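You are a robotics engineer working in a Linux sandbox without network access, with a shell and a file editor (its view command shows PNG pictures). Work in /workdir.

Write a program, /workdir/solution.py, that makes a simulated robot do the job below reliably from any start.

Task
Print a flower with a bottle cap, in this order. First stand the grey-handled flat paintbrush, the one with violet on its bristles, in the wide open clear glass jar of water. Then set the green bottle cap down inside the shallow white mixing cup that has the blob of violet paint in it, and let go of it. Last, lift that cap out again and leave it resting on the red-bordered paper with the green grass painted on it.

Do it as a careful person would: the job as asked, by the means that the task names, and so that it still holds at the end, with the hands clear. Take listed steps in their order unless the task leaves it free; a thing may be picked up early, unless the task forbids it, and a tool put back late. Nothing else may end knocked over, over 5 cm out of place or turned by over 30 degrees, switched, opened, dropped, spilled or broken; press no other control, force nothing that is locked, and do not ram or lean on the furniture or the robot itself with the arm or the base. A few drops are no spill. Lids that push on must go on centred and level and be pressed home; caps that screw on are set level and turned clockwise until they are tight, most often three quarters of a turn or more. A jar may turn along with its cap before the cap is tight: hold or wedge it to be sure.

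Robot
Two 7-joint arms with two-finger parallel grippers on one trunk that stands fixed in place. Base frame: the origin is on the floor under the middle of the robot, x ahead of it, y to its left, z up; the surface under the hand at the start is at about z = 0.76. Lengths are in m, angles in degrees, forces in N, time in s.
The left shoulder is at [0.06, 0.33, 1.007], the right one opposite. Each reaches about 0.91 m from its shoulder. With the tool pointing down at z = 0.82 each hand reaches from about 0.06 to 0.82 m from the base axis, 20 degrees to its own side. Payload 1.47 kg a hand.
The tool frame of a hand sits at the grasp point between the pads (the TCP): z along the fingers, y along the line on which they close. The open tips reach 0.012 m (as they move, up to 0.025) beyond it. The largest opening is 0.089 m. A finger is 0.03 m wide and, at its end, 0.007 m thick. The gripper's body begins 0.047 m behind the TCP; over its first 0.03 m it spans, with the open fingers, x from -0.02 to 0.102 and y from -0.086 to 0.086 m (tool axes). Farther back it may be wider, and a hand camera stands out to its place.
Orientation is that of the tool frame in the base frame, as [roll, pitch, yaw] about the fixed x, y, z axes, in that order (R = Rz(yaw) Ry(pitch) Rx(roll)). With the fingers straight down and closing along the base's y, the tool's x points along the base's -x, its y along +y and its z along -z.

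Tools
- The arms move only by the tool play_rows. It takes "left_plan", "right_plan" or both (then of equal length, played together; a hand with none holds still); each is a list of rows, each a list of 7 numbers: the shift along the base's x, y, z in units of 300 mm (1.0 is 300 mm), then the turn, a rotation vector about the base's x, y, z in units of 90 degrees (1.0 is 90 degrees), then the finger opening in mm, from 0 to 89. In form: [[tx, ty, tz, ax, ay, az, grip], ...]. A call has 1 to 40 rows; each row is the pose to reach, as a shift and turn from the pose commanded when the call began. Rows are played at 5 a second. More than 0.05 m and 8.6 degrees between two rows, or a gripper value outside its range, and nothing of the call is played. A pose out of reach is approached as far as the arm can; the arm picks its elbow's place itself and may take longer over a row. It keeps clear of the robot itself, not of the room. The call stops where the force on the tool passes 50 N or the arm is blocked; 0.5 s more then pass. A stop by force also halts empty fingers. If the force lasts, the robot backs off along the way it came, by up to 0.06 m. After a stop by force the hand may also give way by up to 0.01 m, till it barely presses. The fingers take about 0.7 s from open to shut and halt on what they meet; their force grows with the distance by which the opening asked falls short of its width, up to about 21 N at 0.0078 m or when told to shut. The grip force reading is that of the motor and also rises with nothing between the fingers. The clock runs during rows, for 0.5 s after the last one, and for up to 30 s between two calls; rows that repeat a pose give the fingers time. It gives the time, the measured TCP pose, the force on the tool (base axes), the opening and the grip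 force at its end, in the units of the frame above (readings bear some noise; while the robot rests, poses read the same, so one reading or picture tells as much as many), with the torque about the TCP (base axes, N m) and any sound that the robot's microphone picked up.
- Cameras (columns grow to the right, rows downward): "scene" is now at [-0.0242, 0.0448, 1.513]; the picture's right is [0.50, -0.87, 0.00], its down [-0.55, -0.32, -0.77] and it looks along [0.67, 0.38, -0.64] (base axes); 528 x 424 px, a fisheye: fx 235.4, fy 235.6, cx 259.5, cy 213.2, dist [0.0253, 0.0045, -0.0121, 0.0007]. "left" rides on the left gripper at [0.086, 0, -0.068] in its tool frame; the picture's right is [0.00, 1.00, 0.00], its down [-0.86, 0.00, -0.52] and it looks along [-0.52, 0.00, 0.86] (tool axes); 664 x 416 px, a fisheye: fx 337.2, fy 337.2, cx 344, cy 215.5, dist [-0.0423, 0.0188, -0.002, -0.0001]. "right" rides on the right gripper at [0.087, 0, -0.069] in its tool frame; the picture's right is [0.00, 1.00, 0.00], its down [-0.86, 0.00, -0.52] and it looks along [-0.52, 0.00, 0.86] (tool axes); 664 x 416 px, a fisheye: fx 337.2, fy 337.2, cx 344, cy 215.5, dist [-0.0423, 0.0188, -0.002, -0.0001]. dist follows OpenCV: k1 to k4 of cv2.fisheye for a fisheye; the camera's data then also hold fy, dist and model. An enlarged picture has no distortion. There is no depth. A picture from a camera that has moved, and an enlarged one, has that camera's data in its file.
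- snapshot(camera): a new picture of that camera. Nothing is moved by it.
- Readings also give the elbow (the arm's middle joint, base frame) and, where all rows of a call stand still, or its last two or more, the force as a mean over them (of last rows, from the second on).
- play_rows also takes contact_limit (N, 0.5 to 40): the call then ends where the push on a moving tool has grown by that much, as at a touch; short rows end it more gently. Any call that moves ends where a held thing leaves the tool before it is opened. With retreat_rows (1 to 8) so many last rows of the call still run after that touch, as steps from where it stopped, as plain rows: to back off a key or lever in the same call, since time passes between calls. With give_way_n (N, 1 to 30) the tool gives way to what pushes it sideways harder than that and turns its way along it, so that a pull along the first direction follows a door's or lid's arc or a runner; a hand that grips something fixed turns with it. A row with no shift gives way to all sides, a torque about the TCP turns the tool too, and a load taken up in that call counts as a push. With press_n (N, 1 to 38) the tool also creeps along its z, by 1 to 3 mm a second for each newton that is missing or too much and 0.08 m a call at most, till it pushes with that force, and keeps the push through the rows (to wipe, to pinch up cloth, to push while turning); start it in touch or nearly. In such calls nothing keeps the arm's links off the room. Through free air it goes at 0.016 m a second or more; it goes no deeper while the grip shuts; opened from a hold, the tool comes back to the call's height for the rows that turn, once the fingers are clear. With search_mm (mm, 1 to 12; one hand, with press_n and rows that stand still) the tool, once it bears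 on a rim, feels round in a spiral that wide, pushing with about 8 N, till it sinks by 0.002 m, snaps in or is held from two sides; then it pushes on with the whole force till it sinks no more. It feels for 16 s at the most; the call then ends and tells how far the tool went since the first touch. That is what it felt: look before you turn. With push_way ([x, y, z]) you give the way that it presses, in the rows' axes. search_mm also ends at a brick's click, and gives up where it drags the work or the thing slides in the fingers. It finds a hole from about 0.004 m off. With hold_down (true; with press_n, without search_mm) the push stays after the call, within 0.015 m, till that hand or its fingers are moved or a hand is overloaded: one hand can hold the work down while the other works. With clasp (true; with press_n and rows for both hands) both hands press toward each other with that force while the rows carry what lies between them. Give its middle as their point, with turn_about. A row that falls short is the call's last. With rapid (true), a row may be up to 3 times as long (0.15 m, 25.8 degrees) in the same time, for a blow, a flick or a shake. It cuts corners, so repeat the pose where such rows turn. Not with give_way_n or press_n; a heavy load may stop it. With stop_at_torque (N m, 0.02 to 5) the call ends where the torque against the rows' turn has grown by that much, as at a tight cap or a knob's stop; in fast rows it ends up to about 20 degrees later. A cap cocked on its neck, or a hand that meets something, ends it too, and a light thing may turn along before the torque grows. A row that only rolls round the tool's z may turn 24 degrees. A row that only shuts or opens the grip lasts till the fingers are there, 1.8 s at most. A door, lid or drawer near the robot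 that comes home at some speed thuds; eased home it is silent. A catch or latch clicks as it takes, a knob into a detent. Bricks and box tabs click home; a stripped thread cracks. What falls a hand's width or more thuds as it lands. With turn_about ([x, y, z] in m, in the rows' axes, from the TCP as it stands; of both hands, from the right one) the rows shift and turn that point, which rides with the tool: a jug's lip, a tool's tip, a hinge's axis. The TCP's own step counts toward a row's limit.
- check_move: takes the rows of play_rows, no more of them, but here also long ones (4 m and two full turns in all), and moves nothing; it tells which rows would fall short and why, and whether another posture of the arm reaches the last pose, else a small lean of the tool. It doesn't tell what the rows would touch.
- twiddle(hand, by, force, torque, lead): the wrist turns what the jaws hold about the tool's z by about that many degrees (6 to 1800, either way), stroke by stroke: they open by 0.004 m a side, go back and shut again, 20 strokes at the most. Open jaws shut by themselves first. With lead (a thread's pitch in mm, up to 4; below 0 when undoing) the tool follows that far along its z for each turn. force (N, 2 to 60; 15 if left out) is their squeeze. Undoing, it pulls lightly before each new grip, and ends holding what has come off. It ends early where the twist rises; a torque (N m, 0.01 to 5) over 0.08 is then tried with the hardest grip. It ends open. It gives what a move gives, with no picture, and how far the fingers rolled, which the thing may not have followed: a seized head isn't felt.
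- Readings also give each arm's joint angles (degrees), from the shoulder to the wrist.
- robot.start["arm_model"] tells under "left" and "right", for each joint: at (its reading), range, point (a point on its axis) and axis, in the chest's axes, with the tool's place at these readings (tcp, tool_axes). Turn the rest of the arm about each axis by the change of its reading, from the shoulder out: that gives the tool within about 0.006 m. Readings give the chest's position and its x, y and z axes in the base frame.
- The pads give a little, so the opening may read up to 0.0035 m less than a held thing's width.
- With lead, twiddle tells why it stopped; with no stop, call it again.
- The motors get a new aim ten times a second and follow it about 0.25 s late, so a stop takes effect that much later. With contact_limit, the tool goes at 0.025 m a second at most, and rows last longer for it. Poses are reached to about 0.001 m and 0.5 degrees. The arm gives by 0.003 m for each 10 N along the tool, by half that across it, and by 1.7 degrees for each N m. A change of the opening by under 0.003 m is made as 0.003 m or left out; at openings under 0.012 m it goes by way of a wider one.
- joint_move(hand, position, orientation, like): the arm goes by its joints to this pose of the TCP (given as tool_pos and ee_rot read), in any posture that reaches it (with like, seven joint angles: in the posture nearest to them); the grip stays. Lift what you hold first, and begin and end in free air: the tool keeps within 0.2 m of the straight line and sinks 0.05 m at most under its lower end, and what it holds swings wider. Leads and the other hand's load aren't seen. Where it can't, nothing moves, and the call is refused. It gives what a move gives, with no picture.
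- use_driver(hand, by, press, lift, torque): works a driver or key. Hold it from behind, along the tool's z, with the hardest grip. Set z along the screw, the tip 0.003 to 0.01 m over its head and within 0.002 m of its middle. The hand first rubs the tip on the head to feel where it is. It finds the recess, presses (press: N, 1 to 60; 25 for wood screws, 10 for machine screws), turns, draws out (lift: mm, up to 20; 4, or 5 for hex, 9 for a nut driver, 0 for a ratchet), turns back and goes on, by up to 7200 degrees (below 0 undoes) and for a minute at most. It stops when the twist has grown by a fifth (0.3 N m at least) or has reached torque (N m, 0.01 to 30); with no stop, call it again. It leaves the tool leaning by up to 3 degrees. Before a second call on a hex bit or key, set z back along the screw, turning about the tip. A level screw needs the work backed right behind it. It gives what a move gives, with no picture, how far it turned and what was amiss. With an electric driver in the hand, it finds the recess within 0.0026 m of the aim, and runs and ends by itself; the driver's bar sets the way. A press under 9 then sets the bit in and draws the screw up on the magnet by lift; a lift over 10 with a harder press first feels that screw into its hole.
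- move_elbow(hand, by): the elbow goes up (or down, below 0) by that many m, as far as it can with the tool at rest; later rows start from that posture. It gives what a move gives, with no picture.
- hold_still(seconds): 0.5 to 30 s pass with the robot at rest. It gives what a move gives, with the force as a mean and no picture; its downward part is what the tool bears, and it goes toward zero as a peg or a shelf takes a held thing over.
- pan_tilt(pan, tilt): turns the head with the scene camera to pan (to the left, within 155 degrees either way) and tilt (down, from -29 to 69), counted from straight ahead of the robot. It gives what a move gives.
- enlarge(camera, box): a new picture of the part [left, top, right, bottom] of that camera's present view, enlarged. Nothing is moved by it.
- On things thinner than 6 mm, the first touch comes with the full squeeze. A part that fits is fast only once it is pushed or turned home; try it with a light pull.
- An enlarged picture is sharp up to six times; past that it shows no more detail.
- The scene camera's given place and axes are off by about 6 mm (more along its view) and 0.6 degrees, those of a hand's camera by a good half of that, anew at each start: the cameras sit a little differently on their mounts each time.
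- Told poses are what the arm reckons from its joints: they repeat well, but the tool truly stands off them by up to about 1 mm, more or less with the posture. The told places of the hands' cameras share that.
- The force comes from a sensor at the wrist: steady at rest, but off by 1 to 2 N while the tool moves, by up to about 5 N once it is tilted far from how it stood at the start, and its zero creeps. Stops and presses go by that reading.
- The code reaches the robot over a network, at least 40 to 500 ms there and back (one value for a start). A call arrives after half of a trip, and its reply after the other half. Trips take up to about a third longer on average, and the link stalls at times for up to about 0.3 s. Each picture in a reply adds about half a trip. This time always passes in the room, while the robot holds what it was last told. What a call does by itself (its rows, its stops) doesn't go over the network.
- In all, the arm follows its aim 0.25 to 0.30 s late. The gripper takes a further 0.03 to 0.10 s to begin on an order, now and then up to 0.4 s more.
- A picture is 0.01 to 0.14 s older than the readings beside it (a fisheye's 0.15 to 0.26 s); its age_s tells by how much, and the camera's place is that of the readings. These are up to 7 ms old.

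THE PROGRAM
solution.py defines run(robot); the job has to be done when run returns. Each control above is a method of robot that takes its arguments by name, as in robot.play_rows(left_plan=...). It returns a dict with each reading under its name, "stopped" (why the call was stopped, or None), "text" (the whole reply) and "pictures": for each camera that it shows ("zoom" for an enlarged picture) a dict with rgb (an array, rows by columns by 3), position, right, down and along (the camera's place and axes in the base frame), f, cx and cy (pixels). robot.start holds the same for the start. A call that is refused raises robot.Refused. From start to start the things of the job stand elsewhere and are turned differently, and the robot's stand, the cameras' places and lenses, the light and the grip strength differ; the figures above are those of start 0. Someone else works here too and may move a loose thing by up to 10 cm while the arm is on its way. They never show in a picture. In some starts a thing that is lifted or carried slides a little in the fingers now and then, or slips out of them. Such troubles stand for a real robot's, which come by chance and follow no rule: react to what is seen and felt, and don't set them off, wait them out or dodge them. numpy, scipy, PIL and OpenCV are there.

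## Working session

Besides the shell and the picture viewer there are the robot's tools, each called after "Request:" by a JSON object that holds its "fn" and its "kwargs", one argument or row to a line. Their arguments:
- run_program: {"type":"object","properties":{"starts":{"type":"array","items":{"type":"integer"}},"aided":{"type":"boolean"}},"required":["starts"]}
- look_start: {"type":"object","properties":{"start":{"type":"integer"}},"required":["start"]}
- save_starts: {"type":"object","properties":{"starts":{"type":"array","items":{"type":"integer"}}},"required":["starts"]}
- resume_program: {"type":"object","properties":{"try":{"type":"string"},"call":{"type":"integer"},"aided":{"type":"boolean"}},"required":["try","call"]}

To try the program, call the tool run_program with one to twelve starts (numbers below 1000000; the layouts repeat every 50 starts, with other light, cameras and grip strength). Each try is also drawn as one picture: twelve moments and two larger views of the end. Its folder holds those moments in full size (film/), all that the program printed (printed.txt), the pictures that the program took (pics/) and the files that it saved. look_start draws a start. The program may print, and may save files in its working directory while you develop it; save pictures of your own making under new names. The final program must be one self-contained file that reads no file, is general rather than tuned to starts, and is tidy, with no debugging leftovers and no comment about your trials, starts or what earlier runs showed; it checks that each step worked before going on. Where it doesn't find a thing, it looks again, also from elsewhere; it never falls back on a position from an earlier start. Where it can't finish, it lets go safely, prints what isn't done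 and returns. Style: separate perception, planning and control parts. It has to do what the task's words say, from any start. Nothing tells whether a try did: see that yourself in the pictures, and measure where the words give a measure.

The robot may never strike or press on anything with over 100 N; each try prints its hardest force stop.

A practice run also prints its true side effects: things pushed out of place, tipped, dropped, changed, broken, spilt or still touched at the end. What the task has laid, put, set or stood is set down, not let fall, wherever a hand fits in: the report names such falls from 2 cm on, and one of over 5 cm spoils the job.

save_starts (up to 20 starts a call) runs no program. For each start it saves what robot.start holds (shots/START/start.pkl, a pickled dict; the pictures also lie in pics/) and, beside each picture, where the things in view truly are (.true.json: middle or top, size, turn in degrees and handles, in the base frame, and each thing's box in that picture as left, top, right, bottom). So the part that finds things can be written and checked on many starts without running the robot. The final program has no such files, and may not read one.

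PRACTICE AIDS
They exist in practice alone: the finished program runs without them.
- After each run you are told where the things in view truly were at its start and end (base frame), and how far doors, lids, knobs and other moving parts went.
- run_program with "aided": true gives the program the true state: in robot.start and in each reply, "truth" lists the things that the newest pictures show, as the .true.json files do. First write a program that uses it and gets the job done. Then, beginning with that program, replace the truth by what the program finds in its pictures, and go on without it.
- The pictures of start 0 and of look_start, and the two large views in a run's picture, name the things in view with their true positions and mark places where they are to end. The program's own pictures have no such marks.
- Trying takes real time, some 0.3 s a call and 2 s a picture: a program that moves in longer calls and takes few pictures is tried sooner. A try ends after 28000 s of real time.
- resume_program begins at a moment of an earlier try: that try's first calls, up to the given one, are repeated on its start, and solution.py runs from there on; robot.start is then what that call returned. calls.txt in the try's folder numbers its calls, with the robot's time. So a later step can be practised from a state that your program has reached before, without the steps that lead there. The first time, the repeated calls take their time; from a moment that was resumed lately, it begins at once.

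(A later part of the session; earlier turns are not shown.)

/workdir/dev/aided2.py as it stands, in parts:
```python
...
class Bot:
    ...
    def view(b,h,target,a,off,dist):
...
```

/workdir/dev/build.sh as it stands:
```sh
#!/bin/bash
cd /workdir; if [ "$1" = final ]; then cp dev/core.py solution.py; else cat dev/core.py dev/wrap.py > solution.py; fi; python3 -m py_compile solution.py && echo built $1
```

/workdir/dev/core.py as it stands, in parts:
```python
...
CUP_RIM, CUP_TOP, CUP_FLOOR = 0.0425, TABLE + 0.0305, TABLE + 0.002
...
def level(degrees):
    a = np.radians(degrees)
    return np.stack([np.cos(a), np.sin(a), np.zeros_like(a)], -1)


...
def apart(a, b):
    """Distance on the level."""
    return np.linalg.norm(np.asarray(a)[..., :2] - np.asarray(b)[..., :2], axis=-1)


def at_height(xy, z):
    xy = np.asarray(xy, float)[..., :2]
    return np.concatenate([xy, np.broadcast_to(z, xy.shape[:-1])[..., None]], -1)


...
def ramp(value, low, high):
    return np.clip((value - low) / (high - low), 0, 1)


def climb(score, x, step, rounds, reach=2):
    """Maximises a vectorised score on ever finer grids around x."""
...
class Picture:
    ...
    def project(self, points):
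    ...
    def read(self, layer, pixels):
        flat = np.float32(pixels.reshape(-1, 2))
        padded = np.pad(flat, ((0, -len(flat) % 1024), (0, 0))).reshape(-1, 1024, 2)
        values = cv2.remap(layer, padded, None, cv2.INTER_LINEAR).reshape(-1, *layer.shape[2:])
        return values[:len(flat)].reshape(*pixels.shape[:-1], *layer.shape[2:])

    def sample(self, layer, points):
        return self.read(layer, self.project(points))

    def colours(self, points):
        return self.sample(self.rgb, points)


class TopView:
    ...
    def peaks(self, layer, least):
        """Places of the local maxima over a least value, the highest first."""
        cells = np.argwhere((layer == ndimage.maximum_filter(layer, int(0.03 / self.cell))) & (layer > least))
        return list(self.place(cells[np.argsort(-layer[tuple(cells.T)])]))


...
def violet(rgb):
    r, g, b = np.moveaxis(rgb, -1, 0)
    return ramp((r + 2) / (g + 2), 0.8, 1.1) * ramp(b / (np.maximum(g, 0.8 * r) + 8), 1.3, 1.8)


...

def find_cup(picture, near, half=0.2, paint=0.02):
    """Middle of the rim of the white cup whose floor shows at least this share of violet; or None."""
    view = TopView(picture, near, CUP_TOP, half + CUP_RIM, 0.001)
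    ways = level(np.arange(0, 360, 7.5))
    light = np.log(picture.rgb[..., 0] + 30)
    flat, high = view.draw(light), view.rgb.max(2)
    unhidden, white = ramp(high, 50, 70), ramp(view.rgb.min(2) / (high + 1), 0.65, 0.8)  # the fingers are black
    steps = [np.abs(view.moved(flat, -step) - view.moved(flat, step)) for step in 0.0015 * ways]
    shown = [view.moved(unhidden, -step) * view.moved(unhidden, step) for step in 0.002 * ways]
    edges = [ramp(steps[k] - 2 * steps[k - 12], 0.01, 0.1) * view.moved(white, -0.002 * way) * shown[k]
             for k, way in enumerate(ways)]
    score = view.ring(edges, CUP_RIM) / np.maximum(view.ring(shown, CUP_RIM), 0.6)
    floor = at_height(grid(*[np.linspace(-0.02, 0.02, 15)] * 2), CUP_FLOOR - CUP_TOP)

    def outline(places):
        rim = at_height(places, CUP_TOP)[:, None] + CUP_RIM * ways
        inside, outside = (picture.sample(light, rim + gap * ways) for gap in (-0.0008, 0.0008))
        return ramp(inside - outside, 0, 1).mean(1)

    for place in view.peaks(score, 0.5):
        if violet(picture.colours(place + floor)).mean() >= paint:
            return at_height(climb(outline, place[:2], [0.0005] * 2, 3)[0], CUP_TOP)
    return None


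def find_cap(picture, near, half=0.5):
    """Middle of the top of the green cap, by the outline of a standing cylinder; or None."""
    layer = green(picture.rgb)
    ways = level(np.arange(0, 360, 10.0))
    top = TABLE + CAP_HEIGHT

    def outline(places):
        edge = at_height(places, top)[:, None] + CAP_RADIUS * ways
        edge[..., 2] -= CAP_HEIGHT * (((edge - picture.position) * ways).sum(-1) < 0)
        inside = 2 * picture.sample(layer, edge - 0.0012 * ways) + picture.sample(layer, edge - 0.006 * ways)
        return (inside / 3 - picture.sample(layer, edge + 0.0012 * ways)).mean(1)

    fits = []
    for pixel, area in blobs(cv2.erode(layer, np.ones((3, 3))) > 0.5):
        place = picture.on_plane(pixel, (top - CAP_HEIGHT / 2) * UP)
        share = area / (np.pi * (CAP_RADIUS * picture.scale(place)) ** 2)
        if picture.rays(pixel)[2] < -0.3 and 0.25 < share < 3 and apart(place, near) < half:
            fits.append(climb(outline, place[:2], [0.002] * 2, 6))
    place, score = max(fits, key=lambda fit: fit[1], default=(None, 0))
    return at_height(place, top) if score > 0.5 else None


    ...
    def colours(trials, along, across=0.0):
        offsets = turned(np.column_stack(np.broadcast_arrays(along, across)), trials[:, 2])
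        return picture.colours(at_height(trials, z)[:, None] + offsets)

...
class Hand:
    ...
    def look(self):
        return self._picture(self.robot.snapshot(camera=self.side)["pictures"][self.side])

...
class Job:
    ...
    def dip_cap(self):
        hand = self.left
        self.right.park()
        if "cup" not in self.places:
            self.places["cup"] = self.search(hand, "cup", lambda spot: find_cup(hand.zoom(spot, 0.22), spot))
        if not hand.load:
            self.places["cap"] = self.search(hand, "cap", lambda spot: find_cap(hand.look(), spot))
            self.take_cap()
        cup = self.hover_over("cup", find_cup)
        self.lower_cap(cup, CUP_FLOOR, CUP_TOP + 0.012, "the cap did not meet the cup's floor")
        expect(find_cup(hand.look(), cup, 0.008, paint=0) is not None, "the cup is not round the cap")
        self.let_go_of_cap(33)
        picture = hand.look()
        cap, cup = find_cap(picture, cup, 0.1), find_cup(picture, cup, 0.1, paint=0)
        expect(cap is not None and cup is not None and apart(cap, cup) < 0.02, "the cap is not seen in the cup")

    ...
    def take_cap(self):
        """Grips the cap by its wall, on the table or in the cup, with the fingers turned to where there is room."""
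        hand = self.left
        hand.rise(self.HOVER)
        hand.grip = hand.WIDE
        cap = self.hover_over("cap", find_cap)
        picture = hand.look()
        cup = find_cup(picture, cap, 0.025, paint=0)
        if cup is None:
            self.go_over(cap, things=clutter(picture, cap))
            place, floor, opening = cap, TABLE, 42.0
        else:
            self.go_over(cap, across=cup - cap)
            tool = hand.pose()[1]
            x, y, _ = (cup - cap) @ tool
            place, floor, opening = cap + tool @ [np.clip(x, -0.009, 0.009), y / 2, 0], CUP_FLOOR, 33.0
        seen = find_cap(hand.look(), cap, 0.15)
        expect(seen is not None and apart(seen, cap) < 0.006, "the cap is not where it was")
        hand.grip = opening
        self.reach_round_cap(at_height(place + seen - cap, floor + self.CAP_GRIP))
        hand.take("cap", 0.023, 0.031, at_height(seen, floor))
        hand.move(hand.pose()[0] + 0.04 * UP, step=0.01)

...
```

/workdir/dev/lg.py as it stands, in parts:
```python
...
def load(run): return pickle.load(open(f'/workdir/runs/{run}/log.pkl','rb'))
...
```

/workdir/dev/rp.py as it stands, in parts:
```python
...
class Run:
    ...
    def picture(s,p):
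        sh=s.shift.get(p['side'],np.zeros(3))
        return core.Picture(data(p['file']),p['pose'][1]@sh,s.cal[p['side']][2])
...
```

```bash
cd /workdir/dev && ls; ls /workdir; cat cupst.py | head -60; ls -t cups*.py
```

```text
aided.py
aided2.py
base.py
build.sh
buildf.py
cmp0.py
core.py
core_v1.py
core_v2.py
core_v3.py
cups.py
cups2.py
cups3.py
cups4.py
cups5.py
cupst.py
el.py
endpics.py
faults.py
fin.py
fing.py
h.py
hj.py
kin.py
lg.py
mont.py
per0.py
per1.py
per2.py
reach.py
reach2.py
rp.py
sf.py
slides.py
sm.py
t1.py
t2.py
t3.py
t4.py
t5.py
t6.py
t7.py
t8.py
tb.py
tb2.py
tb3.py
truth.py
tsb.py
v1.py
wrap.py
__pycache__
dev
pics
runs
shots
solution.py
start0
view
import sys,glob,re,ast,numpy as np
for d in sorted(sum([glob.glob(f'/workdir/runs/{a}*') for a in sys.argv[1:]],[])):
    L=open(d+'/log.txt').read().split('\n')
    idx=[i for i,l in enumerate(L) if re.search(r' l \[\S+ \S+ 0\.7[89]\d*\]',l) or re.search(r' l \[\S+ \S+ 0\.80\d*\]',l)]
    out=[]
    cups=[np.array(ast.literal_eval(re.search(r'(\[.*\])',l).group(1))) for l in L if '> find_cup [' in l]
    if not cups: continue
    c=cups[1] if len(cups)>1 else cups[0]
    for i in idx:
        m=re.search(r' l (\[.*?\]) (\[.*?\]).* F (\[.*?\]) o (\S+) ?(stopped)?',L[i]); p=np.array(ast.literal_eval(m.group(1)))
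        if np.linalg.norm(p[:2]-c[:2])<0.02: out.append('%s y%d %s%s'%(((p-[c[0],c[1],0.76])*1000).round(1).tolist(),ast.literal_eval(m.group(2))[2],m.group(4)[3:],'!' if m.group(5) else ''))
    print(d.split('/')[-1],out[1:4], ((cups[-1]-c)*1000).round(1)[:2])
cups5.py
cups4.py
cups2.py
cups.py
cups3.py
cupst.py
```

```bash
cd /workdir/dev && cat cups5.py; cat rp.py; cat wrap.py
```

```text
import pickle,numpy as np
from core import *
D=pickle.load(open('/tmp/cups.pkl','rb')); bad=0
for name,n,kind,known,pic,ok in D:
    if name[:3] in('010','011','012'): continue
    f=find_cup(pic,known,{'far':0.2,'hover':0.1,'down':0.008,'none':0.025}[kind],0.02 if kind=='far' else 0)
    if (f is None)!=(kind=='none') or (f is not None and apart(f,known)>0.002): print(name,n,kind,ok,None if f is None else ((f-known)*1000).round(1))
print('done')
"""replay helpers: pictures of a run by log call number"""
import json,glob,re,ast,cv2,numpy as np,os
from scipy.spatial.transform import Rotation as Rot
import core
def data(f):
    j=json.load(open(f[:-4]+'.json')); j['rgb']=cv2.imread(f)[...,::-1].copy(); return j
class Run:
    def __init__(s,d):
        s.d=d; s.L=open(d+'/log.txt').read().split('\n'); s.start=int(d.split('start')[1])
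        files=[f for f in sorted(glob.glob(d+'/pics/*.png')) if not os.path.basename(f).startswith('000')]
        s.cal={}
        for side in ('left','right'):
            D=data(f'{d}/pics/000_{side}.png'); p=core.Picture(D)
            tool=np.diag([1.,1,1]); 
            A=np.array([[0,1,0],[-0.8572,0,-0.515],[-0.515,0,0.8572]])
            tool=Rot.from_euler('xyz',[180,0,180],degrees=True).as_matrix()
            s.A=getattr(s,'A',{}); s.A[side]=p.axes@tool
            cam=np.array([0.086,0,-0.068]) if side=='left' else np.array([0.087,0,-0.069])
            s.cal[side]=(p,tool,core.white_gains(p))
        s.shift={}
        for l in s.L:
            if l.startswith('shift'): _,side,v=l.split(' ',2); s.shift[side]=np.array(ast.literal_eval(v))
        s.pics=[]; k=0; pose={}
        for i,l in enumerate(s.L):
            m=re.match(r'(\d+) \S+ (?:play_|joint) ([lr]) (\[.*?\]) (\[.*?\])',l)
            if m: pose[m.group(2)]=(np.array(ast.literal_eval(m.group(3))),Rot.from_euler('xyz',ast.literal_eval(m.group(4)),degrees=True).as_matrix())
            m=re.match(r'(\d+) (snapshot|enlarge) (\w+)',l)
            if m:
                after=[]
                for x in s.L[i+1:]:
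                    if x[:1].isdigit(): break
                    after.append(x.strip())
                s.pics.append(dict(n=int(m.group(1)),side=m.group(3),file=files[k],pose=pose.get(m.group(3)[0]),after=after)); k+=1
    def picture(s,p):
        sh=s.shift.get(p['side'],np.zeros(3))
        return core.Picture(data(p['file']),p['pose'][1]@sh,s.cal[p['side']][2])
    def find(s,key): return [i for i,p in enumerate(s.pics) if any(key in a for a in p['after'])]
def runs(*names): return [Run(d) for d in sorted(sum([glob.glob(f'/workdir/runs/{a}*') for a in names],[]))]

# ======== development logging ========
import time as _time, traceback as _tb
_LOG=open('log.txt','w'); _N=[0]
def _say(*a): print(*a,file=_LOG,flush=True)
def _f(x):
    if isinstance(x,np.ndarray): return np.round(x,4).tolist() if x.size<8 else f'arr{x.shape}'
    if isinstance(x,tuple): return [_f(y) for y in x]
    return x
def _logged(name):
    fn=globals()[name]
    def w(*a,**k):
        t=_time.process_time(); r=fn(*a,**k); _say('      >',name,_f(r),f'{_time.process_time()-t:.1f}s'); return r
    globals()[name]=w
for _n in 'find_jar find_cup find_cap find_paper sight_brush triangulate_brush find_bristles handle_in_jar paper_spot'.split(): _logged(_n)
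class _Proxy:
    def __init__(s,r): s.r=r; s.start=r.start; s.Refused=r.Refused; s.T={}
    def __getattr__(s,n):
        def call(**k):
            _N[0]+=1
            try: rep=getattr(s.r,n)(**k)
            except s.Refused as e: _say(_N[0],n,'REFUSED',str(e)[:200]); raise
            if n in('snapshot','enlarge'): _say(_N[0],n,k['camera'])
            else:
                h=k.get('hand') or ('left' if 'left_plan' in k else 'right')
                _say(_N[0],round(rep['t'],1),n[:5],h[0],rep[h+'_tool_pos'],np.round(rep[h+'_ee_rot']).astype(int).tolist(),'q',np.round(rep[h+'_joint angles']).astype(int).tolist(),'F',rep[h+'_contact_force'],'o',rep[h+'_opening'],(rep['stopped'] or '')[:110],[l for l in rep['text'].split('\n') if 'sound' in l or 'heard' in l] or '')
            for t in rep.get('truth',[]):
                key=t['name']
                if key in('water jar','wide flat paintbrush','mixing cup','grass painting') or (key=='bottle cap' and t['centre'][0]<0.78):
                    if s.T.get(key)!=t['centre']: _say('      *',key,t['centre'],t.get('yaw'),t.get('tilt'))
                    s.T[key]=t['centre']
            return rep
        return call
_Hand=Hand
class Hand(_Hand):
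    def __init__(s,robot,side): super().__init__(robot,side); _say('shift',side,np.round(s.shift,5).tolist())
_run=run; _Setback=Setback
class Setback(Exception):
    def __init__(s,m): super().__init__(m); _say('   !!',m)
def run(robot):
    try: _run(_Proxy(robot))
    except Exception: _say(_tb.format_exc()); raise
```

```bash
cd /workdir/dev && ls /tmp/cups.pkl && cat > /tmp/v.py <<'E'
import sys; sys.path.insert(0,'/workdir/dev')
import pickle,numpy as np,cv2
from core import *
D=pickle.load(open('/tmp/cups.pkl','rb'))
ims=[]
for name,n,kind,known,pic,ok in D:
    if (name[:12],n) in (('014_start106',67),('016_start106',82)):
        f=find_cup(pic,known,0.1,0)
        print(name,n,kind,known,f)
        im=np.uint8(np.clip(pic.rgb,0,255))[...,::-1].copy(); im=cv2.resize(im,None,fx=2,fy=2)
        for c,col in((known,(0,0,255)),(f,(0,255,0))):
            for p in pic.project(at_height(c,CUP_TOP)+CUP_RIM*level(np.arange(0,360,10.))): cv2.circle(im,tuple(np.int32(p*2+0.5)),1,col,-1)
        c=np.int32(pic.project(at_height(f,CUP_TOP))*2); ims.append(im[max(c[1]-220,0):c[1]+220,c[0]-260:c[0]+260][:400])
cv2.imwrite('/workdir/view/a.png',np.hstack(ims))
E
python3 /tmp/v.py
```

```text
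/tmp/cups.pkl
014_start106 67 hover [0.5317 0.0126 0.7905] [0.53016 0.01614 0.7905 ]
016_start106 82 hover [0.5318 0.0132 0.7905] [0.53026 0.01792 0.7905 ]
```

View /workdir/view/a.png

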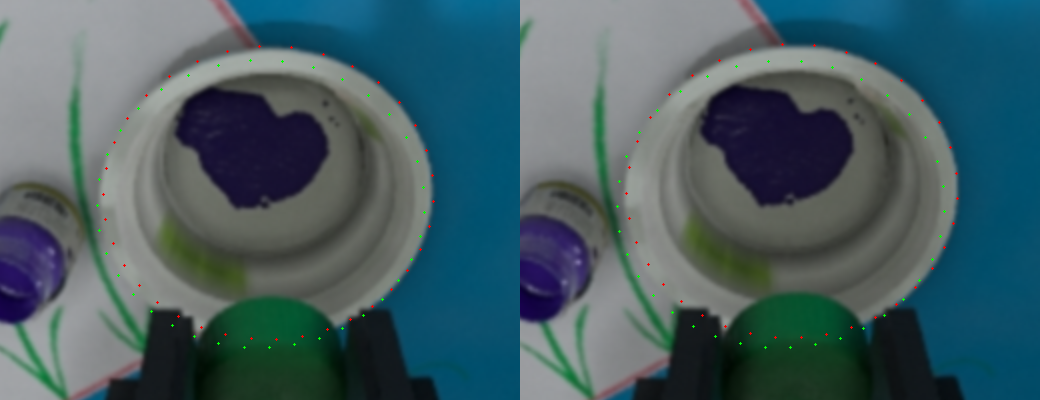

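```bash
cd /workdir/dev && python3 - <<'E'
s=open('core.py').read()
old=s[s.index("    def outline(places):\n        rim = at_height(places, CUP_TOP)"):s.index("def find_cap(")]
new='''    def outline(places):
        rim = at_height(places, CUP_TOP)[:, None] + CUP_RIM * ways
        inside, outside = (picture.sample(light, rim + gap * ways) for gap in (-0.0008, 0.0008))
        beyond = picture.colours(rim + 0.002 * ways).max(-1)
        return (ramp(inside - outside, 0, 0.6) * ramp(beyond, 50, 70)).mean(1)

    for place in view.peaks(score, 0.5):
        place = at_height(climb(outline, place[:2], [0.001] * 2, 5, reach=4)[0], CUP_TOP)
        if apart(place, near) < half and violet(picture.colours(place + floor)).mean() >= paint:
            return place
    return None


'''
s=s.replace(old,new)
s=s.replace('find_cup(hand.look(), cup, 0.008, paint=0)','find_cup(hand.look(), cup, 0.015, paint=0)').replace('find_cup(picture, cap, 0.025, paint=0)','find_cup(picture, cap, 0.03, paint=0)')
open('core.py','w').write(s)
E
cat > cups5.py <<'E'
import pickle,numpy as np,collections
from core import *
D=pickle.load(open('/tmp/cups.pkl','rb')); E=collections.defaultdict(list)
for name,n,kind,known,pic,ok in D:
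    if name[:3] in('010','011','012'): continue
    f=find_cup(pic,known,{'far':0.2,'hover':0.1,'down':0.015,'none':0.03}[kind],0.02 if kind=='far' else 0)
    if f is not None: E[kind].append(apart(f,known))
    if (f is None)!=(kind=='none') or (f is not None and apart(f,known)>0.002): print(name,n,kind,ok,None if f is None else ((f-known)*1000).round(1))
for k,v in E.items(): print(k,len(v),(np.percentile(v,[50,90,100])*1000).round(2))
E
time python3 cups5.py
```

```text
019_start620019 65 down False [ 1.9 -2.5  0. ]
019_start620019 114 down False [ 1.1 -2.5  0. ]
far 51 [0.5  0.66 0.88]
hover 163 [0.54 0.77 1.13]
down 56 [0.33 0.85 3.08]
real	0m42.447s
user	0m45.200s
sys	0m6.795s
```

```bash
cd /workdir/dev && python3 - <<'E'
import glob,json,numpy as np
P=[]
for d in sorted(glob.glob('/workdir/shots/*')):
    got=None
    for f in glob.glob(d+'/**/*.true.json',recursive=True):
        j=json.load(open(f)); j=j if isinstance(j,list) else j.get('things',j)
        for t in j:
            if t['name']=='mixing cup': got=t.get('centre') or t.get('middle')
    if got: P.append(got)
P=np.array(P); print(len(P),P.min(0),P.max(0),np.sort(np.linalg.norm(P[:,:2]-[0.66,0.1],axis=1)).round(3))
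E
./build.sh
```

```text
30 [ 0.532 -0.087  0.775] [0.633 0.013 0.776] [0.091 0.116 0.116 0.116 0.116 0.14  0.14  0.14  0.154 0.154 0.154 0.154
 0.157 0.157 0.157 0.157 0.158 0.187 0.187 0.189 0.189 0.202 0.202 0.202
 0.202 0.202 0.202 0.226 0.226 0.226]
built
```

```bash
cd /workdir/dev && sed -i 's/def find_cup(picture, near, half=0.2, paint=0.02)/def find_cup(picture, near, half=0.26, paint=0.02)/' core.py && grep -n "find_cup" core.py && ./build.sh && grep -c faults /workdir/solution.py; wc -l /workdir/solution.py
```

```text
274:def find_cup(picture, near, half=0.26, paint=0.02):
937:            self.places["cup"] = self.search(hand, "cup", lambda spot: find_cup(hand.zoom(spot, 0.22), spot))
941:        cup = self.hover_over("cup", find_cup)
943:        expect(find_cup(hand.look(), cup, 0.015, paint=0) is not None, "the cup is not round the cap")
946:        cap, cup = find_cap(picture, cup, 0.1), find_cup(picture, cup, 0.1, paint=0)
1014:        cup = find_cup(picture, cap, 0.03, paint=0)
built
0
1126 /workdir/solution.py
```

Request:
{"fn": "run_program", "kwargs": {
  "starts": [620019,731006,904412,555523,388128,217701,660214,973309,142227,480016,809920,333303]
}}

```text
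start 620019: the program ran to its end; ended at 169 s after 89 calls; force stops 0; side effects: none; picture: runs/020_start620019/film.png
truly, at the start (base frame, m): wide flat paintbrush middle [0.563, -0.071, 0.794], turned 66.0 degrees; water jar middle [0.714, -0.142, 0.804], turned -87.0 degrees; bottle cap middle [0.33, 0.231, 0.766], turned 140.0 degrees; mixing cup middle [0.583, -0.037, 0.775], turned -90.0 degrees; grass painting middle [0.611, 0.049, 0.76], its own corners [[0.537, 0.153, 0.76], [0.54, -0.058, 0.76], [0.688, -0.055, 0.76], [0.687, 0.155, 0.76]], 100% lying open; violet paint jar middle [0.605, 0.033, 0.779], turned -98.0 degrees; spare mixing cup middle [0.61, -0.255, 0.775], turned -50.0 degrees; paint jar lid middle [0.64, 0.265, 0.765], turned -70.0 degrees
truly, at the end (base frame, m): wide flat paintbrush middle [0.733, -0.141, 0.845], turned -171.0 degrees; water jar middle [0.714, -0.142, 0.804], turned -87.0 degrees; bottle cap middle [0.64, 0.106, 0.767], turned 143.0 degrees; mixing cup middle [0.581, -0.038, 0.775], turned -91.0 degrees; grass painting middle [0.611, 0.05, 0.76], its own corners [[0.538, 0.153, 0.76], [0.54, -0.058, 0.76], [0.688, -0.055, 0.76], [0.687, 0.155, 0.76]], 100% lying open; sponge middle [0.58, -0.51, 0.776]; blank drawing sheet middle [0.595, 0.435, 0.76], its own corners [[0.514, 0.534, 0.76], [0.529, 0.325, 0.76], [0.676, 0.335, 0.76], [0.662, 0.545, 0.76]], 100% lying open; fine liner brush middle [0.62, -0.39, 0.77], turned 0.0 degrees; round paintbrush middle [0.622, -0.35, 0.771], turned 0.0 degrees; spare mixing cup middle [0.61, -0.255, 0.775], turned -50.0 degrees; pen drawer middle [0.454, 0.43, 0.656], slid to 0.0 (shut 0.0, open 0.32); brush rest middle [0.675, -0.37, 0.77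], turned -90.0 degrees
truly, parts that move: pen drawer slides from 0 (shut) to 320 (open) mm: 0 at the start, 0 to 0 on the way, 0 at the end
Done: stand the brush in the water jar
Done: set the cap down in the mixing cup
Done: leave the cap on the grass paper

start 731006: the program ran to its end; ended at 157 s after 91 calls; force stops 0; side effects: none; picture: runs/020_start731006/film.png
truly, at the start (base frame, m): wide flat paintbrush middle [0.513, -0.021, 0.794], turned 66.0 degrees; water jar middle [0.757, -0.285, 0.804], turned 151.0 degrees; bottle cap middle [0.438, 0.517, 0.766], turned 155.0 degrees; mixing cup middle [0.533, 0.013, 0.775], turned -90.0 degrees; grass painting middle [0.561, 0.099, 0.76], its own corners [[0.487, 0.203, 0.76], [0.49, -0.008, 0.76], [0.638, -0.005, 0.76], [0.637, 0.205, 0.76]], 100% lying open; violet paint jar middle [0.555, 0.083, 0.779], turned -98.0 degrees; paint jar lid middle [0.59, 0.315, 0.765], turned -70.0 degrees; paint jar lid middle [0.665, 0.285, 0.794], turned -80.0 degrees; white paint jar middle [0.665, 0.285, 0.779], turned -80.0 degrees; spare mixing cup middle [0.56, -0.205, 0.775], turned -50.0 degrees; blank drawing sheet middle [0.545, 0.485, 0.76], its own corners [[0.464, 0.584, 0.76], [0.479, 0.375, 0.76], [0.626, 0.385, 0.76], [0.612, 0.595, 0.76]], 100% lying open
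truly, at the end (base frame, m): wide flat paintbrush middle [0.773, -0.296, 0.845], turned 147.0 degrees; water jar middle [0.757, -0.285, 0.804], turned 151.0 degrees; bottle cap middle [0.59, 0.155, 0.767], turned 130.0 degrees; mixing cup middle [0.532, 0.011, 0.775], turned -90.0 degrees; grass painting middle [0.561, 0.099, 0.76], its own corners [[0.487, 0.202, 0.76], [0.49, -0.009, 0.76], [0.637, -0.005, 0.76], [0.637, 0.204, 0.76]], 100% lying open; sponge middle [0.53, -0.46, 0.776]; blank drawing sheet middle [0.545, 0.485, 0.76], its own corners [[0.464, 0.584, 0.76], [0.479, 0.375, 0.76], [0.626, 0.385, 0.76], [0.612, 0.595, 0.76]], 100% lying open; fine liner brush middle [0.57, -0.34, 0.77], turned 0.0 degrees; round paintbrush middle [0.572, -0.3, 0.771], turned 0.0 degrees; paint jar lid middle [0.59, 0.315, 0.765], turned -70.0 degrees; brush rest middle [0.625, -0.32, 0.77], turned -90.0 degrees; spare mixing cup middle [0.56, -0.205, 0.775], turned -50.0 degrees; paint jar lid middle [0.665, 0.285, 0.794], turned -80.0 degrees
truly, parts that move: desk fan vanes turns from 0 (shut) to 180 (open) degrees: 0 at the start, 0 to 0 on the way, 0 at the end; desk fan speed dial turns from 0 (shut) to 120 (open) degrees: 0 at the start, 0 to 0 on the way, 0 at the end
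Done: stand the brush in the water jar
Done: set the cap down in the mixing cup
Done: leave the cap on the grass paper

start 904412: the program ran to its end; ended at 145 s after 86 calls; force stops 0; side effects: none; picture: runs/020_start904412/film.png
truly, at the start (base frame, m): wide flat paintbrush middle [0.613, -0.121, 0.794], turned 66.0 degrees; water jar middle [0.779, -0.312, 0.804], turned 61.0 degrees; bottle cap middle [0.462, 0.213, 0.766], turned 44.0 degrees; mixing cup middle [0.633, -0.087, 0.775], turned -90.0 degrees; grass painting middle [0.661, -0.001, 0.76], its own corners [[0.587, 0.103, 0.76], [0.59, -0.108, 0.76], [0.738, -0.105, 0.76], [0.737, 0.105, 0.76]], 100% lying open
truly, at the end (base frame, m): wide flat paintbrush middle [0.796, -0.32, 0.845], turned 151.0 degrees; water jar middle [0.779, -0.312, 0.804], turned 61.0 degrees; bottle cap middle [0.689, 0.058, 0.767], turned 48.0 degrees; mixing cup middle [0.633, -0.088, 0.775], turned -90.0 degrees; grass painting middle [0.661, -0.001, 0.76], its own corners [[0.587, 0.103, 0.76], [0.59, -0.108, 0.76], [0.738, -0.105, 0.76], [0.737, 0.105, 0.76]], 100% lying open; blank drawing sheet middle [0.645, 0.385, 0.76], its own corners [[0.564, 0.484, 0.76], [0.579, 0.275, 0.76], [0.726, 0.285, 0.76], [0.712, 0.495, 0.76]], 100% lying open; sponge middle [0.63, -0.56, 0.776]; fine liner brush middle [0.67, -0.44, 0.77], turned 0.0 degrees; round paintbrush middle [0.672, -0.4, 0.771], turned 0.0 degrees; spare mixing cup middle [0.66, -0.305, 0.775], turned -50.0 degrees; pen drawer middle [0.504, 0.38, 0.656], slid to 0.0 (shut 0.0, open 0.32); spare paint drawer middle [0.503, -0.38, 0.656], slid to 0.0 (shut 0.0, open 0.32)
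truly, parts that move: pen drawer slides from 0 (shut) to 320 (open) mm: 0 at the start, 0 to 0 on the way, 0 at the end; spare paint drawer slides from 0 (shut) to 320 (open) mm: 0 at the start, 0 to 0 on the way, 0 at the end
Done: stand the brush in the water jar
Done: set the cap down in the mixing cup
Done: leave the cap on the grass paper

start 555523: the program ran to its end; ended at 143 s after 86 calls; force stops 0; side effects: none; picture: runs/020_start555523/film.png
truly, at the start (base frame, m): wide flat paintbrush middle [0.513, -0.121, 0.794], turned 66.0 degrees; water jar middle [0.942, -0.229, 0.804], turned -19.0 degrees; bottle cap middle [0.514, 0.142, 0.766], turned 113.0 degrees; mixing cup middle [0.533, -0.087, 0.775], turned -90.0 degrees; grass painting middle [0.561, -0.001, 0.76], its own corners [[0.487, 0.103, 0.76], [0.49, -0.108, 0.76], [0.638, -0.105, 0.76], [0.637, 0.105, 0.76]], 100% lying open; spare mixing cup middle [0.56, -0.305, 0.775], turned -50.0 degrees; violet paint jar middle [0.555, -0.017, 0.779], turned -98.0 degrees; round paintbrush middle [0.572, -0.4, 0.771], turned 0.0 degrees; paint jar lid middle [0.59, 0.215, 0.765], turned -70.0 degrees; fine liner brush middle [0.57, -0.44, 0.77], turned 0.0 degrees; paint jar lid middle [0.665, 0.185, 0.794], turned -80.0 degrees; brush rest middle [0.625, -0.42, 0.77], turned -90.0 degrees; white paint jar middle [0.665, 0.185, 0.779], turned -80.0 degrees
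truly, at the end (base frame, m): water jar middle [0.942, -0.229, 0.804], turned -19.0 degrees; bottle cap middle [0.592, 0.057, 0.767], turned 138.0 degrees; mixing cup middle [0.532, -0.088, 0.775], turned -90.0 degrees; grass painting middle [0.56, -0.002, 0.76], its own corners [[0.487, 0.102, 0.76], [0.49, -0.109, 0.76], [0.638, -0.106, 0.76], [0.637, 0.104, 0.76]], 100% lying open; blank drawing sheet middle [0.545, 0.385, 0.76], its own corners [[0.464, 0.484, 0.76], [0.479, 0.275, 0.76], [0.626, 0.285, 0.76], [0.612, 0.495, 0.76]], 100% lying open; fine liner brush middle [0.57, -0.44, 0.77], turned 0.0 degrees; sponge middle [0.53, -0.56, 0.776]; round paintbrush middle [0.572, -0.4, 0.771], turned 0.0 degrees; spare mixing cup middle [0.56, -0.305, 0.775], turned -50.0 degrees; postcard-size canvas board middle [0.515, 0.625, 0.762], turned -95.0 degrees; brush rest middle [0.625, -0.42, 0.77], turned -90.0 degrees; paint jar lid middle [0.59, 0.215, 0.765], turned -70.0 degrees; pen cap middle [0.625, 0.593, 0.766], turned 5.0 degrees
Done: stand the brush in the water jar
Done: set the cap down in the mixing cup
Done: leave the cap on the grass paper

start 388128: the program ran to its end; ended at 130 s after 81 calls; force stops 0; side effects: none; picture: runs/020_start388128/film.png
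truly, at the start (base frame, m): wide flat paintbrush middle [0.513, -0.071, 0.794], turned 66.0 degrees; water jar middle [0.761, -0.132, 0.804], turned -114.0 degrees; bottle cap middle [0.698, 0.355, 0.766], turned 113.0 degrees; mixing cup middle [0.533, -0.037, 0.775], turned -90.0 degrees; grass painting middle [0.561, 0.049, 0.76], its own corners [[0.487, 0.153, 0.76], [0.49, -0.058, 0.76], [0.638, -0.055, 0.76], [0.637, 0.155, 0.76]], 100% lying open; paint jar lid middle [0.59, 0.265, 0.765], turned -70.0 degrees; paint jar lid middle [0.665, 0.235, 0.794], turned -80.0 degrees; violet paint jar middle [0.555, 0.033, 0.779], turned -98.0 degrees; blank drawing sheet middle [0.545, 0.435, 0.76], its own corners [[0.464, 0.534, 0.76], [0.479, 0.325, 0.76], [0.626, 0.335, 0.76], [0.612, 0.545, 0.76]], 100% lying open; white paint jar middle [0.665, 0.235, 0.779], turned -80.0 degrees; spare mixing cup middle [0.56, -0.255, 0.775], turned -50.0 degrees
truly, at the end (base frame, m): wide flat paintbrush middle [0.78, -0.135, 0.845], turned 179.0 degrees; water jar middle [0.761, -0.132, 0.804], turned -114.0 degrees; bottle cap middle [0.588, 0.107, 0.767], turned 84.0 degrees; mixing cup middle [0.533, -0.036, 0.775], turned -91.0 degrees; grass painting middle [0.561, 0.049, 0.76], its own corners [[0.487, 0.153, 0.76], [0.49, -0.058, 0.76], [0.638, -0.055, 0.76], [0.637, 0.155, 0.76]], 100% lying open; sponge middle [0.53, -0.51, 0.776]; blank drawing sheet middle [0.545, 0.435, 0.76], its own corners [[0.464, 0.534, 0.76], [0.479, 0.325, 0.76], [0.626, 0.335, 0.76], [0.612, 0.545, 0.76]], 100% lying open; fine liner brush middle [0.57, -0.39, 0.77], turned 0.0 degrees; round paintbrush middle [0.572, -0.35, 0.771], turned 0.0 degrees; spare mixing cup middle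 [0.56, -0.255, 0.775], turned -50.0 degrees; brush rest middle [0.625, -0.37, 0.77], turned -90.0 degrees; paint jar lid middle [0.59, 0.265, 0.765], turned -70.0 degrees; postcard-size canvas board middle [0.515, 0.675, 0.762], turned -95.0 degrees
truly, parts that move: desk fan vanes turns from 0 (shut) to 180 (open) degrees: 0 at the start, 0 to 0 on the way, 0 at the end; desk fan speed dial turns from 0 (shut) to 120 (open) degrees: 0 at the start, 0 to 0 on the way, 0 at the end
Done: stand the brush in the water jar
Done: set the cap down in the mixing cup
Done: leave the cap on the grass paper

start 217701: the program ran to its end; ended at 127 s after 89 calls; force stops 0; side effects: none; picture: runs/020_start217701/film.png
truly, at the start (base frame, m): wide flat paintbrush middle [0.513, -0.021, 0.794], turned 66.0 degrees; water jar middle [0.757, -0.345, 0.804], turned -149.0 degrees; bottle cap middle [0.391, 0.46, 0.766], turned -170.0 degrees; mixing cup middle [0.533, 0.013, 0.775], turned -90.0 degrees; grass painting middle [0.561, 0.1, 0.76], its own corners [[0.487, 0.203, 0.76], [0.49, -0.008, 0.76], [0.638, -0.004, 0.76], [0.637, 0.205, 0.76]], 100% lying open; violet paint jar middle [0.555, 0.083, 0.779], turned -98.0 degrees; paint jar lid middle [0.59, 0.315, 0.765], turned -70.0 degrees; paint jar lid middle [0.665, 0.285, 0.794], turned -80.0 degrees; white paint jar middle [0.665, 0.285, 0.779], turned -80.0 degrees; spare mixing cup middle [0.56, -0.205, 0.775], turned -50.0 degrees; paint jar lid middle [0.763, 0.205, 0.796], turned -82.0 degrees; paint jar lid middle [0.763, 0.155, 0.796], turned -104.0 degrees
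truly, at the end (base frame, m): wide flat paintbrush middle [0.775, -0.353, 0.845], turned 150.0 degrees; water jar middle [0.757, -0.345, 0.804], turned -149.0 degrees; bottle cap middle [0.587, 0.156, 0.767], turned 161.0 degrees; mixing cup middle [0.533, 0.013, 0.775], turned -90.0 degrees; grass painting middle [0.561, 0.1, 0.76], its own corners [[0.488, 0.203, 0.76], [0.49, -0.008, 0.76], [0.638, -0.004, 0.76], [0.637, 0.205, 0.76]], 100% lying open; sponge middle [0.53, -0.46, 0.776]; blank drawing sheet middle [0.545, 0.485, 0.76], its own corners [[0.464, 0.585, 0.76], [0.479, 0.375, 0.76], [0.626, 0.385, 0.76], [0.611, 0.595, 0.76]], 100% lying open; fine liner brush middle [0.571, -0.34, 0.77], turned 0.0 degrees; round paintbrush middle [0.572, -0.3, 0.771], turned 0.0 degrees; paint jar lid middle [0.59, 0.315, 0.765], turned -70.0 degrees; brush rest middle [0.625, -0.32, 0.77], turned -90.0 degrees; spare mixing cup middle [0.56, -0.205, 0.775], turned -50.0 degrees; paint jar lid middle [0.665, 0.285, 0.794], turned -80.0 degrees
Done: stand the brush in the water jar
Done: set the cap down in the mixing cup
Done: leave the cap on the grass paper

start 660214: the program ran to its end; ended at 154 s after 81 calls; force stops 0; side effects: none; picture: runs/020_start660214/film.png
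truly, at the start (base frame, m): wide flat paintbrush middle [0.513, -0.071, 0.794], turned 65.0 degrees; water jar middle [0.712, -0.091, 0.804], turned 109.0 degrees; bottle cap middle [0.467, 0.058, 0.766], turned 115.0 degrees; mixing cup middle [0.532, -0.037, 0.775], turned -90.0 degrees; grass painting middle [0.561, 0.049, 0.76], its own corners [[0.487, 0.153, 0.76], [0.49, -0.058, 0.76], [0.638, -0.055, 0.76], [0.637, 0.155, 0.76]], 100% lying open; spare mixing cup middle [0.56, -0.255, 0.775], turned -50.0 degrees; round paintbrush middle [0.572, -0.35, 0.771], turned 0.0 degrees; fine liner brush middle [0.57, -0.39, 0.77], turned 0.0 degrees; brush rest middle [0.625, -0.37, 0.77], turned -90.0 degrees; violet paint jar middle [0.555, 0.033, 0.779], turned -98.0 degrees; paint jar lid middle [0.59, 0.265, 0.765], turned -70.0 degrees; sponge middle [0.53, -0.51, 0.776]; paint jar lid middle [0.665, 0.235, 0.794], turned -80.0 degrees
truly, at the end (base frame, m): wide flat paintbrush middle [0.73, -0.098, 0.845], turned 165.0 degrees; water jar middle [0.712, -0.091, 0.804], turned 109.0 degrees; bottle cap middle [0.589, 0.104, 0.767], turned 107.0 degrees; mixing cup middle [0.532, -0.036, 0.775], turned -90.0 degrees; grass painting middle [0.561, 0.051, 0.76], its own corners [[0.487, 0.154, 0.76], [0.492, -0.057, 0.76], [0.639, -0.052, 0.76], [0.637, 0.157, 0.76]], 100% lying open; sponge middle [0.53, -0.51, 0.776]; blank drawing sheet middle [0.545, 0.435, 0.76], its own corners [[0.464, 0.534, 0.76], [0.479, 0.325, 0.76], [0.626, 0.335, 0.76], [0.612, 0.545, 0.76]], 100% lying open; fine liner brush middle [0.57, -0.39, 0.77], turned 0.0 degrees; round paintbrush middle [0.572, -0.35, 0.771], turned 0.0 degrees; spare mixing cup middle [0.56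, -0.255, 0.775], turned -50.0 degrees; brush rest middle [0.625, -0.37, 0.77], turned -90.0 degrees; paint jar lid middle [0.59, 0.265, 0.765], turned -70.0 degrees; postcard-size canvas board middle [0.515, 0.675, 0.762], turned -95.0 degrees
truly, parts that move: pen drawer slides from 0 (shut) to 320 (open) mm: 0 at the start, 0 to 0 on the way, 0 at the end
Done: stand the brush in the water jar
Done: set the cap down in the mixing cup
Done: leave the cap on the grass paper

start 973309: the program ran to its end; ended at 148 s after 86 calls; force stops 0; side effects: none; picture: runs/020_start973309/film.png
truly, at the start (base frame, m): wide flat paintbrush middle [0.613, -0.071, 0.794], turned 66.0 degrees; water jar middle [0.842, -0.313, 0.804], turned 97.0 degrees; bottle cap middle [0.481, 0.063, 0.766], turned -61.0 degrees; mixing cup middle [0.633, -0.037, 0.775], turned -90.0 degrees; grass painting middle [0.661, 0.049, 0.76], its own corners [[0.587, 0.153, 0.76], [0.59, -0.058, 0.76], [0.738, -0.055, 0.76], [0.737, 0.155, 0.76]], 100% lying open; spare mixing cup middle [0.66, -0.255, 0.775], turned -50.0 degrees; violet paint jar middle [0.655, 0.033, 0.779], turned -98.0 degrees
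truly, at the end (base frame, m): water jar middle [0.842, -0.313, 0.804], turned 97.0 degrees; bottle cap middle [0.685, 0.107, 0.767], turned -28.0 degrees; mixing cup middle [0.632, -0.038, 0.775], turned -90.0 degrees; grass painting middle [0.661, 0.049, 0.76], its own corners [[0.587, 0.153, 0.76], [0.59, -0.058, 0.76], [0.738, -0.055, 0.76], [0.737, 0.155, 0.76]], 100% lying open; sponge middle [0.63, -0.51, 0.776]; blank drawing sheet middle [0.645, 0.435, 0.76], its own corners [[0.564, 0.534, 0.76], [0.579, 0.325, 0.76], [0.726, 0.335, 0.76], [0.712, 0.545, 0.76]], 100% lying open; fine liner brush middle [0.67, -0.39, 0.77], turned 0.0 degrees; pen drawer middle [0.504, 0.43, 0.656], slid to 0.0 (shut 0.0, open 0.32); round paintbrush middle [0.672, -0.35, 0.771], turned 0.0 degrees
truly, parts that move: pen drawer slides from 0 (shut) to 320 (open) mm: 0 at the start, 0 to 0 on the way, 0 at the end; spare paint drawer slides from 0 (shut) to 320 (open) mm: 0 at the start, 0 to 0 on the way, 0 at the end
Done: stand the brush in the water jar
Done: set the cap down in the mixing cup
Done: leave the cap on the grass paper

start 142227: the program ran to its end; ended at 146 s after 86 calls; force stops 0; side effects: none; picture: runs/020_start142227/film.png
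truly, at the start (base frame, m): wide flat paintbrush middle [0.613, -0.071, 0.794], turned 66.0 degrees; water jar middle [0.867, -0.374, 0.804], turned 1.0 degrees; bottle cap middle [0.514, 0.05, 0.766], turned 25.0 degrees; mixing cup middle [0.633, -0.037, 0.775], turned -90.0 degrees; grass painting middle [0.661, 0.05, 0.76], its own corners [[0.587, 0.153, 0.76], [0.59, -0.058, 0.76], [0.738, -0.054, 0.76], [0.737, 0.155, 0.76]], 100% lying open; violet paint jar middle [0.655, 0.033, 0.779], turned -98.0 degrees
truly, at the end (base frame, m): water jar middle [0.867, -0.374, 0.804], turned 1.0 degrees; bottle cap middle [0.688, 0.106, 0.767], turned 7.0 degrees; mixing cup middle [0.631, -0.039, 0.775], turned -90.0 degrees; grass painting middle [0.661, 0.049, 0.76], its own corners [[0.587, 0.153, 0.76], [0.59, -0.058, 0.76], [0.738, -0.055, 0.76], [0.737, 0.155, 0.76]], 100% lying open; sponge middle [0.63, -0.51, 0.776]; blank drawing sheet middle [0.645, 0.435, 0.76], its own corners [[0.564, 0.535, 0.76], [0.579, 0.325, 0.76], [0.726, 0.335, 0.76], [0.711, 0.545, 0.76]], 100% lying open; fine liner brush middle [0.671, -0.39, 0.77], turned 0.0 degrees; round paintbrush middle [0.672, -0.35, 0.771], turned 0.0 degrees; pen drawer middle [0.504, 0.43, 0.656], slid to 0.0 (shut 0.0, open 0.32)
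truly, parts that move: pen drawer slides from 0 (shut) to 320 (open) mm: 0 at the start, 0 to 0 on the way, 0 at the end; spare paint drawer slides from 0 (shut) to 320 (open) mm: 0 at the start, 0 to 0 on the way, 0 at the end
Done: stand the brush in the water jar
Done: set the cap down in the mixing cup
Done: leave the cap on the grass paper

start 480016: the program ran to its end; ended at 134 s after 86 calls; force stops 0; side effects: none; picture: runs/020_start480016/film.png
truly, at the start (base frame, m): wide flat paintbrush middle [0.563, -0.121, 0.794], turned 66.0 degrees; water jar middle [0.792, -0.445, 0.804], turned 14.0 degrees; bottle cap middle [0.391, 0.153, 0.766], turned 50.0 degrees; mixing cup middle [0.583, -0.087, 0.775], turned -90.0 degrees; grass painting middle [0.611, -0.001, 0.76], its own corners [[0.537, 0.103, 0.76], [0.54, -0.108, 0.76], [0.688, -0.105, 0.76], [0.687, 0.105, 0.76]], 100% lying open; spare mixing cup middle [0.61, -0.305, 0.775], turned -50.0 degrees; violet paint jar middle [0.605, -0.017, 0.779], turned -98.0 degrees; round paintbrush middle [0.622, -0.4, 0.771], turned 0.0 degrees; fine liner brush middle [0.62, -0.44, 0.77], turned 0.0 degrees; spare paint drawer middle [0.453, -0.38, 0.656], slid to 0.0 (shut 0.0, open 0.32)
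truly, at the end (base frame, m): wide flat paintbrush middle [0.807, -0.457, 0.845], turned 142.0 degrees; water jar middle [0.792, -0.445, 0.804], turned 14.0 degrees; bottle cap middle [0.638, 0.056, 0.767], turned 43.0 degrees; mixing cup middle [0.582, -0.088, 0.775], turned -90.0 degrees; grass painting middle [0.611, 0.0, 0.76], its own corners [[0.537, 0.103, 0.76], [0.54, -0.108, 0.76], [0.688, -0.104, 0.76], [0.687, 0.105, 0.76]], 100% lying open; blank drawing sheet middle [0.595, 0.385, 0.76], its own corners [[0.514, 0.484, 0.76], [0.529, 0.275, 0.76], [0.676, 0.285, 0.76], [0.662, 0.495, 0.76]], 100% lying open; sponge middle [0.58, -0.56, 0.776]; fine liner brush middle [0.62, -0.44, 0.77], turned 0.0 degrees; round paintbrush middle [0.622, -0.4, 0.771], turned 0.0 degrees; spare mixing cup middle [0.61, -0.305, 0.775], turned -50.0 degrees; postcard-size canvas board middle [0.565, 0.625, 0.762], turned -95.0 degrees; spare paint drawer middle [0.453, -0.38, 0.656], slid to 0.0 (shut 0.0, open 0.32); brush rest middle [0.675, -0.42, 0.77], turned -90.0 degrees
truly, parts that move: spare paint drawer slides from 0 (shut) to 320 (open) mm: 0 at the start, 0 to 0 on the way, 0 at the end
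Done: stand the brush in the water jar
Done: set the cap down in the mixing cup
Done: leave the cap on the grass paper

start 809920: the program ran to its end; ended at 125 s after 81 calls; force stops 0; side effects: none; picture: runs/020_start809920/film.png
truly, at the start (base frame, m): wide flat paintbrush middle [0.563, -0.121, 0.794], turned 66.0 degrees; water jar middle [0.749, -0.211, 0.804], turned -139.0 degrees; bottle cap middle [0.444, 0.08, 0.766], turned 102.0 degrees; mixing cup middle [0.583, -0.087, 0.775], turned -90.0 degrees; grass painting middle [0.611, -0.001, 0.76], its own corners [[0.537, 0.103, 0.76], [0.54, -0.108, 0.76], [0.688, -0.105, 0.76], [0.687, 0.105, 0.76]], 100% lying open; spare mixing cup middle [0.61, -0.305, 0.775], turned -50.0 degrees; violet paint jar middle [0.605, -0.017, 0.779], turned -98.0 degrees; round paintbrush middle [0.622, -0.4, 0.771], turned 0.0 degrees; fine liner brush middle [0.62, -0.44, 0.77], turned 0.0 degrees
truly, at the end (base frame, m): water jar middle [0.749, -0.211, 0.804], turned -139.0 degrees; bottle cap middle [0.637, 0.057, 0.767], turned 109.0 degrees; mixing cup middle [0.582, -0.087, 0.775], turned -90.0 degrees; grass painting middle [0.611, 0.0, 0.76], its own corners [[0.538, 0.104, 0.76], [0.541, -0.107, 0.76], [0.688, -0.104, 0.76], [0.688, 0.106, 0.76]], 100% lying open; blank drawing sheet middle [0.595, 0.385, 0.76], its own corners [[0.514, 0.484, 0.76], [0.529, 0.275, 0.76], [0.676, 0.285, 0.76], [0.662, 0.495, 0.76]], 100% lying open; sponge middle [0.58, -0.56, 0.776]; fine liner brush middle [0.62, -0.44, 0.77], turned 0.0 degrees; round paintbrush middle [0.622, -0.4, 0.771], turned 0.0 degrees; spare mixing cup middle [0.61, -0.305, 0.775], turned -50.0 degrees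; postcard-size canvas board middle [0.565, 0.625, 0.762], turned -95.0 degrees; spare paint drawer middle [0.453, -0.38, 0.656], slid to 0.0 (shut 0.0, open 0.32); pen drawer middle [0.454, 0.38, 0.656], slid to 0.0 (shut 0.0, open 0.32); brush rest middle [0.675, -0.42, 0.77], turned -90.0 degrees
truly, parts that move: pen drawer slides from 0 (shut) to 320 (open) mm: 0 at the start, 0 to 0 on the way, 0 at the end; spare paint drawer slides from 0 (shut) to 320 (open) mm: 0 at the start, 0 to 0 on the way, 0 at the end
Done: stand the brush in the water jar
Done: set the cap down in the mixing cup
Done: leave the cap on the grass paper

start 333303: the program ran to its end; ended at 148 s after 81 calls; force stops 0; side effects: none; picture: runs/020_start333303/film.png
truly, at the start (base frame, m): wide flat paintbrush middle [0.563, -0.021, 0.794], turned 66.0 degrees; water jar middle [0.737, -0.085, 0.804], turned 136.0 degrees; bottle cap middle [0.731, 0.353, 0.766], turned -117.0 degrees; mixing cup middle [0.583, 0.013, 0.775], turned -90.0 degrees; grass painting middle [0.611, 0.1, 0.76], its own corners [[0.537, 0.203, 0.76], [0.54, -0.008, 0.76], [0.688, -0.004, 0.76], [0.687, 0.205, 0.76]], 100% lying open; spare mixing cup middle [0.61, -0.205, 0.775], turned -50.0 degrees; violet paint jar middle [0.605, 0.083, 0.779], turned -98.0 degrees; round paintbrush middle [0.622, -0.3, 0.771], turned 0.0 degrees
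truly, at the end (base frame, m): wide flat paintbrush middle [0.718, -0.079, 0.845], turned -11.0 degrees; water jar middle [0.737, -0.085, 0.804], turned 136.0 degrees; bottle cap middle [0.64, 0.15, 0.767], turned -172.0 degrees; mixing cup middle [0.582, 0.013, 0.775], turned -90.0 degrees; grass painting middle [0.611, 0.1, 0.76], its own corners [[0.537, 0.203, 0.76], [0.54, -0.008, 0.76], [0.688, -0.004, 0.76], [0.687, 0.205, 0.76]], 100% lying open; sponge middle [0.58, -0.46, 0.776]; blank drawing sheet middle [0.595, 0.485, 0.76], its own corners [[0.514, 0.585, 0.76], [0.529, 0.375, 0.76], [0.676, 0.385, 0.76], [0.661, 0.595, 0.76]], 100% lying open; fine liner brush middle [0.621, -0.34, 0.77], turned 0.0 degrees; round paintbrush middle [0.622, -0.3, 0.771], turned 0.0 degrees; paint jar lid middle [0.64, 0.315, 0.765], turned -70.0 degrees; pen drawer middle [0.454, 0.48, 0.656], slid to 0.0 (shut 0.0, open 0.32)
truly, parts that move: pen drawer slides from 0 (shut) to 320 (open) mm: 0 at the start, 0 to 0 on the way, 0 at the end; spare paint drawer slides from 0 (shut) to 320 (open) mm: 0 at the start, 0 to 0 on the way, 0 at the end
Done: stand the brush in the water jar
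Done: set the cap down in the mixing cup
Done: leave the cap on the grass paper
```

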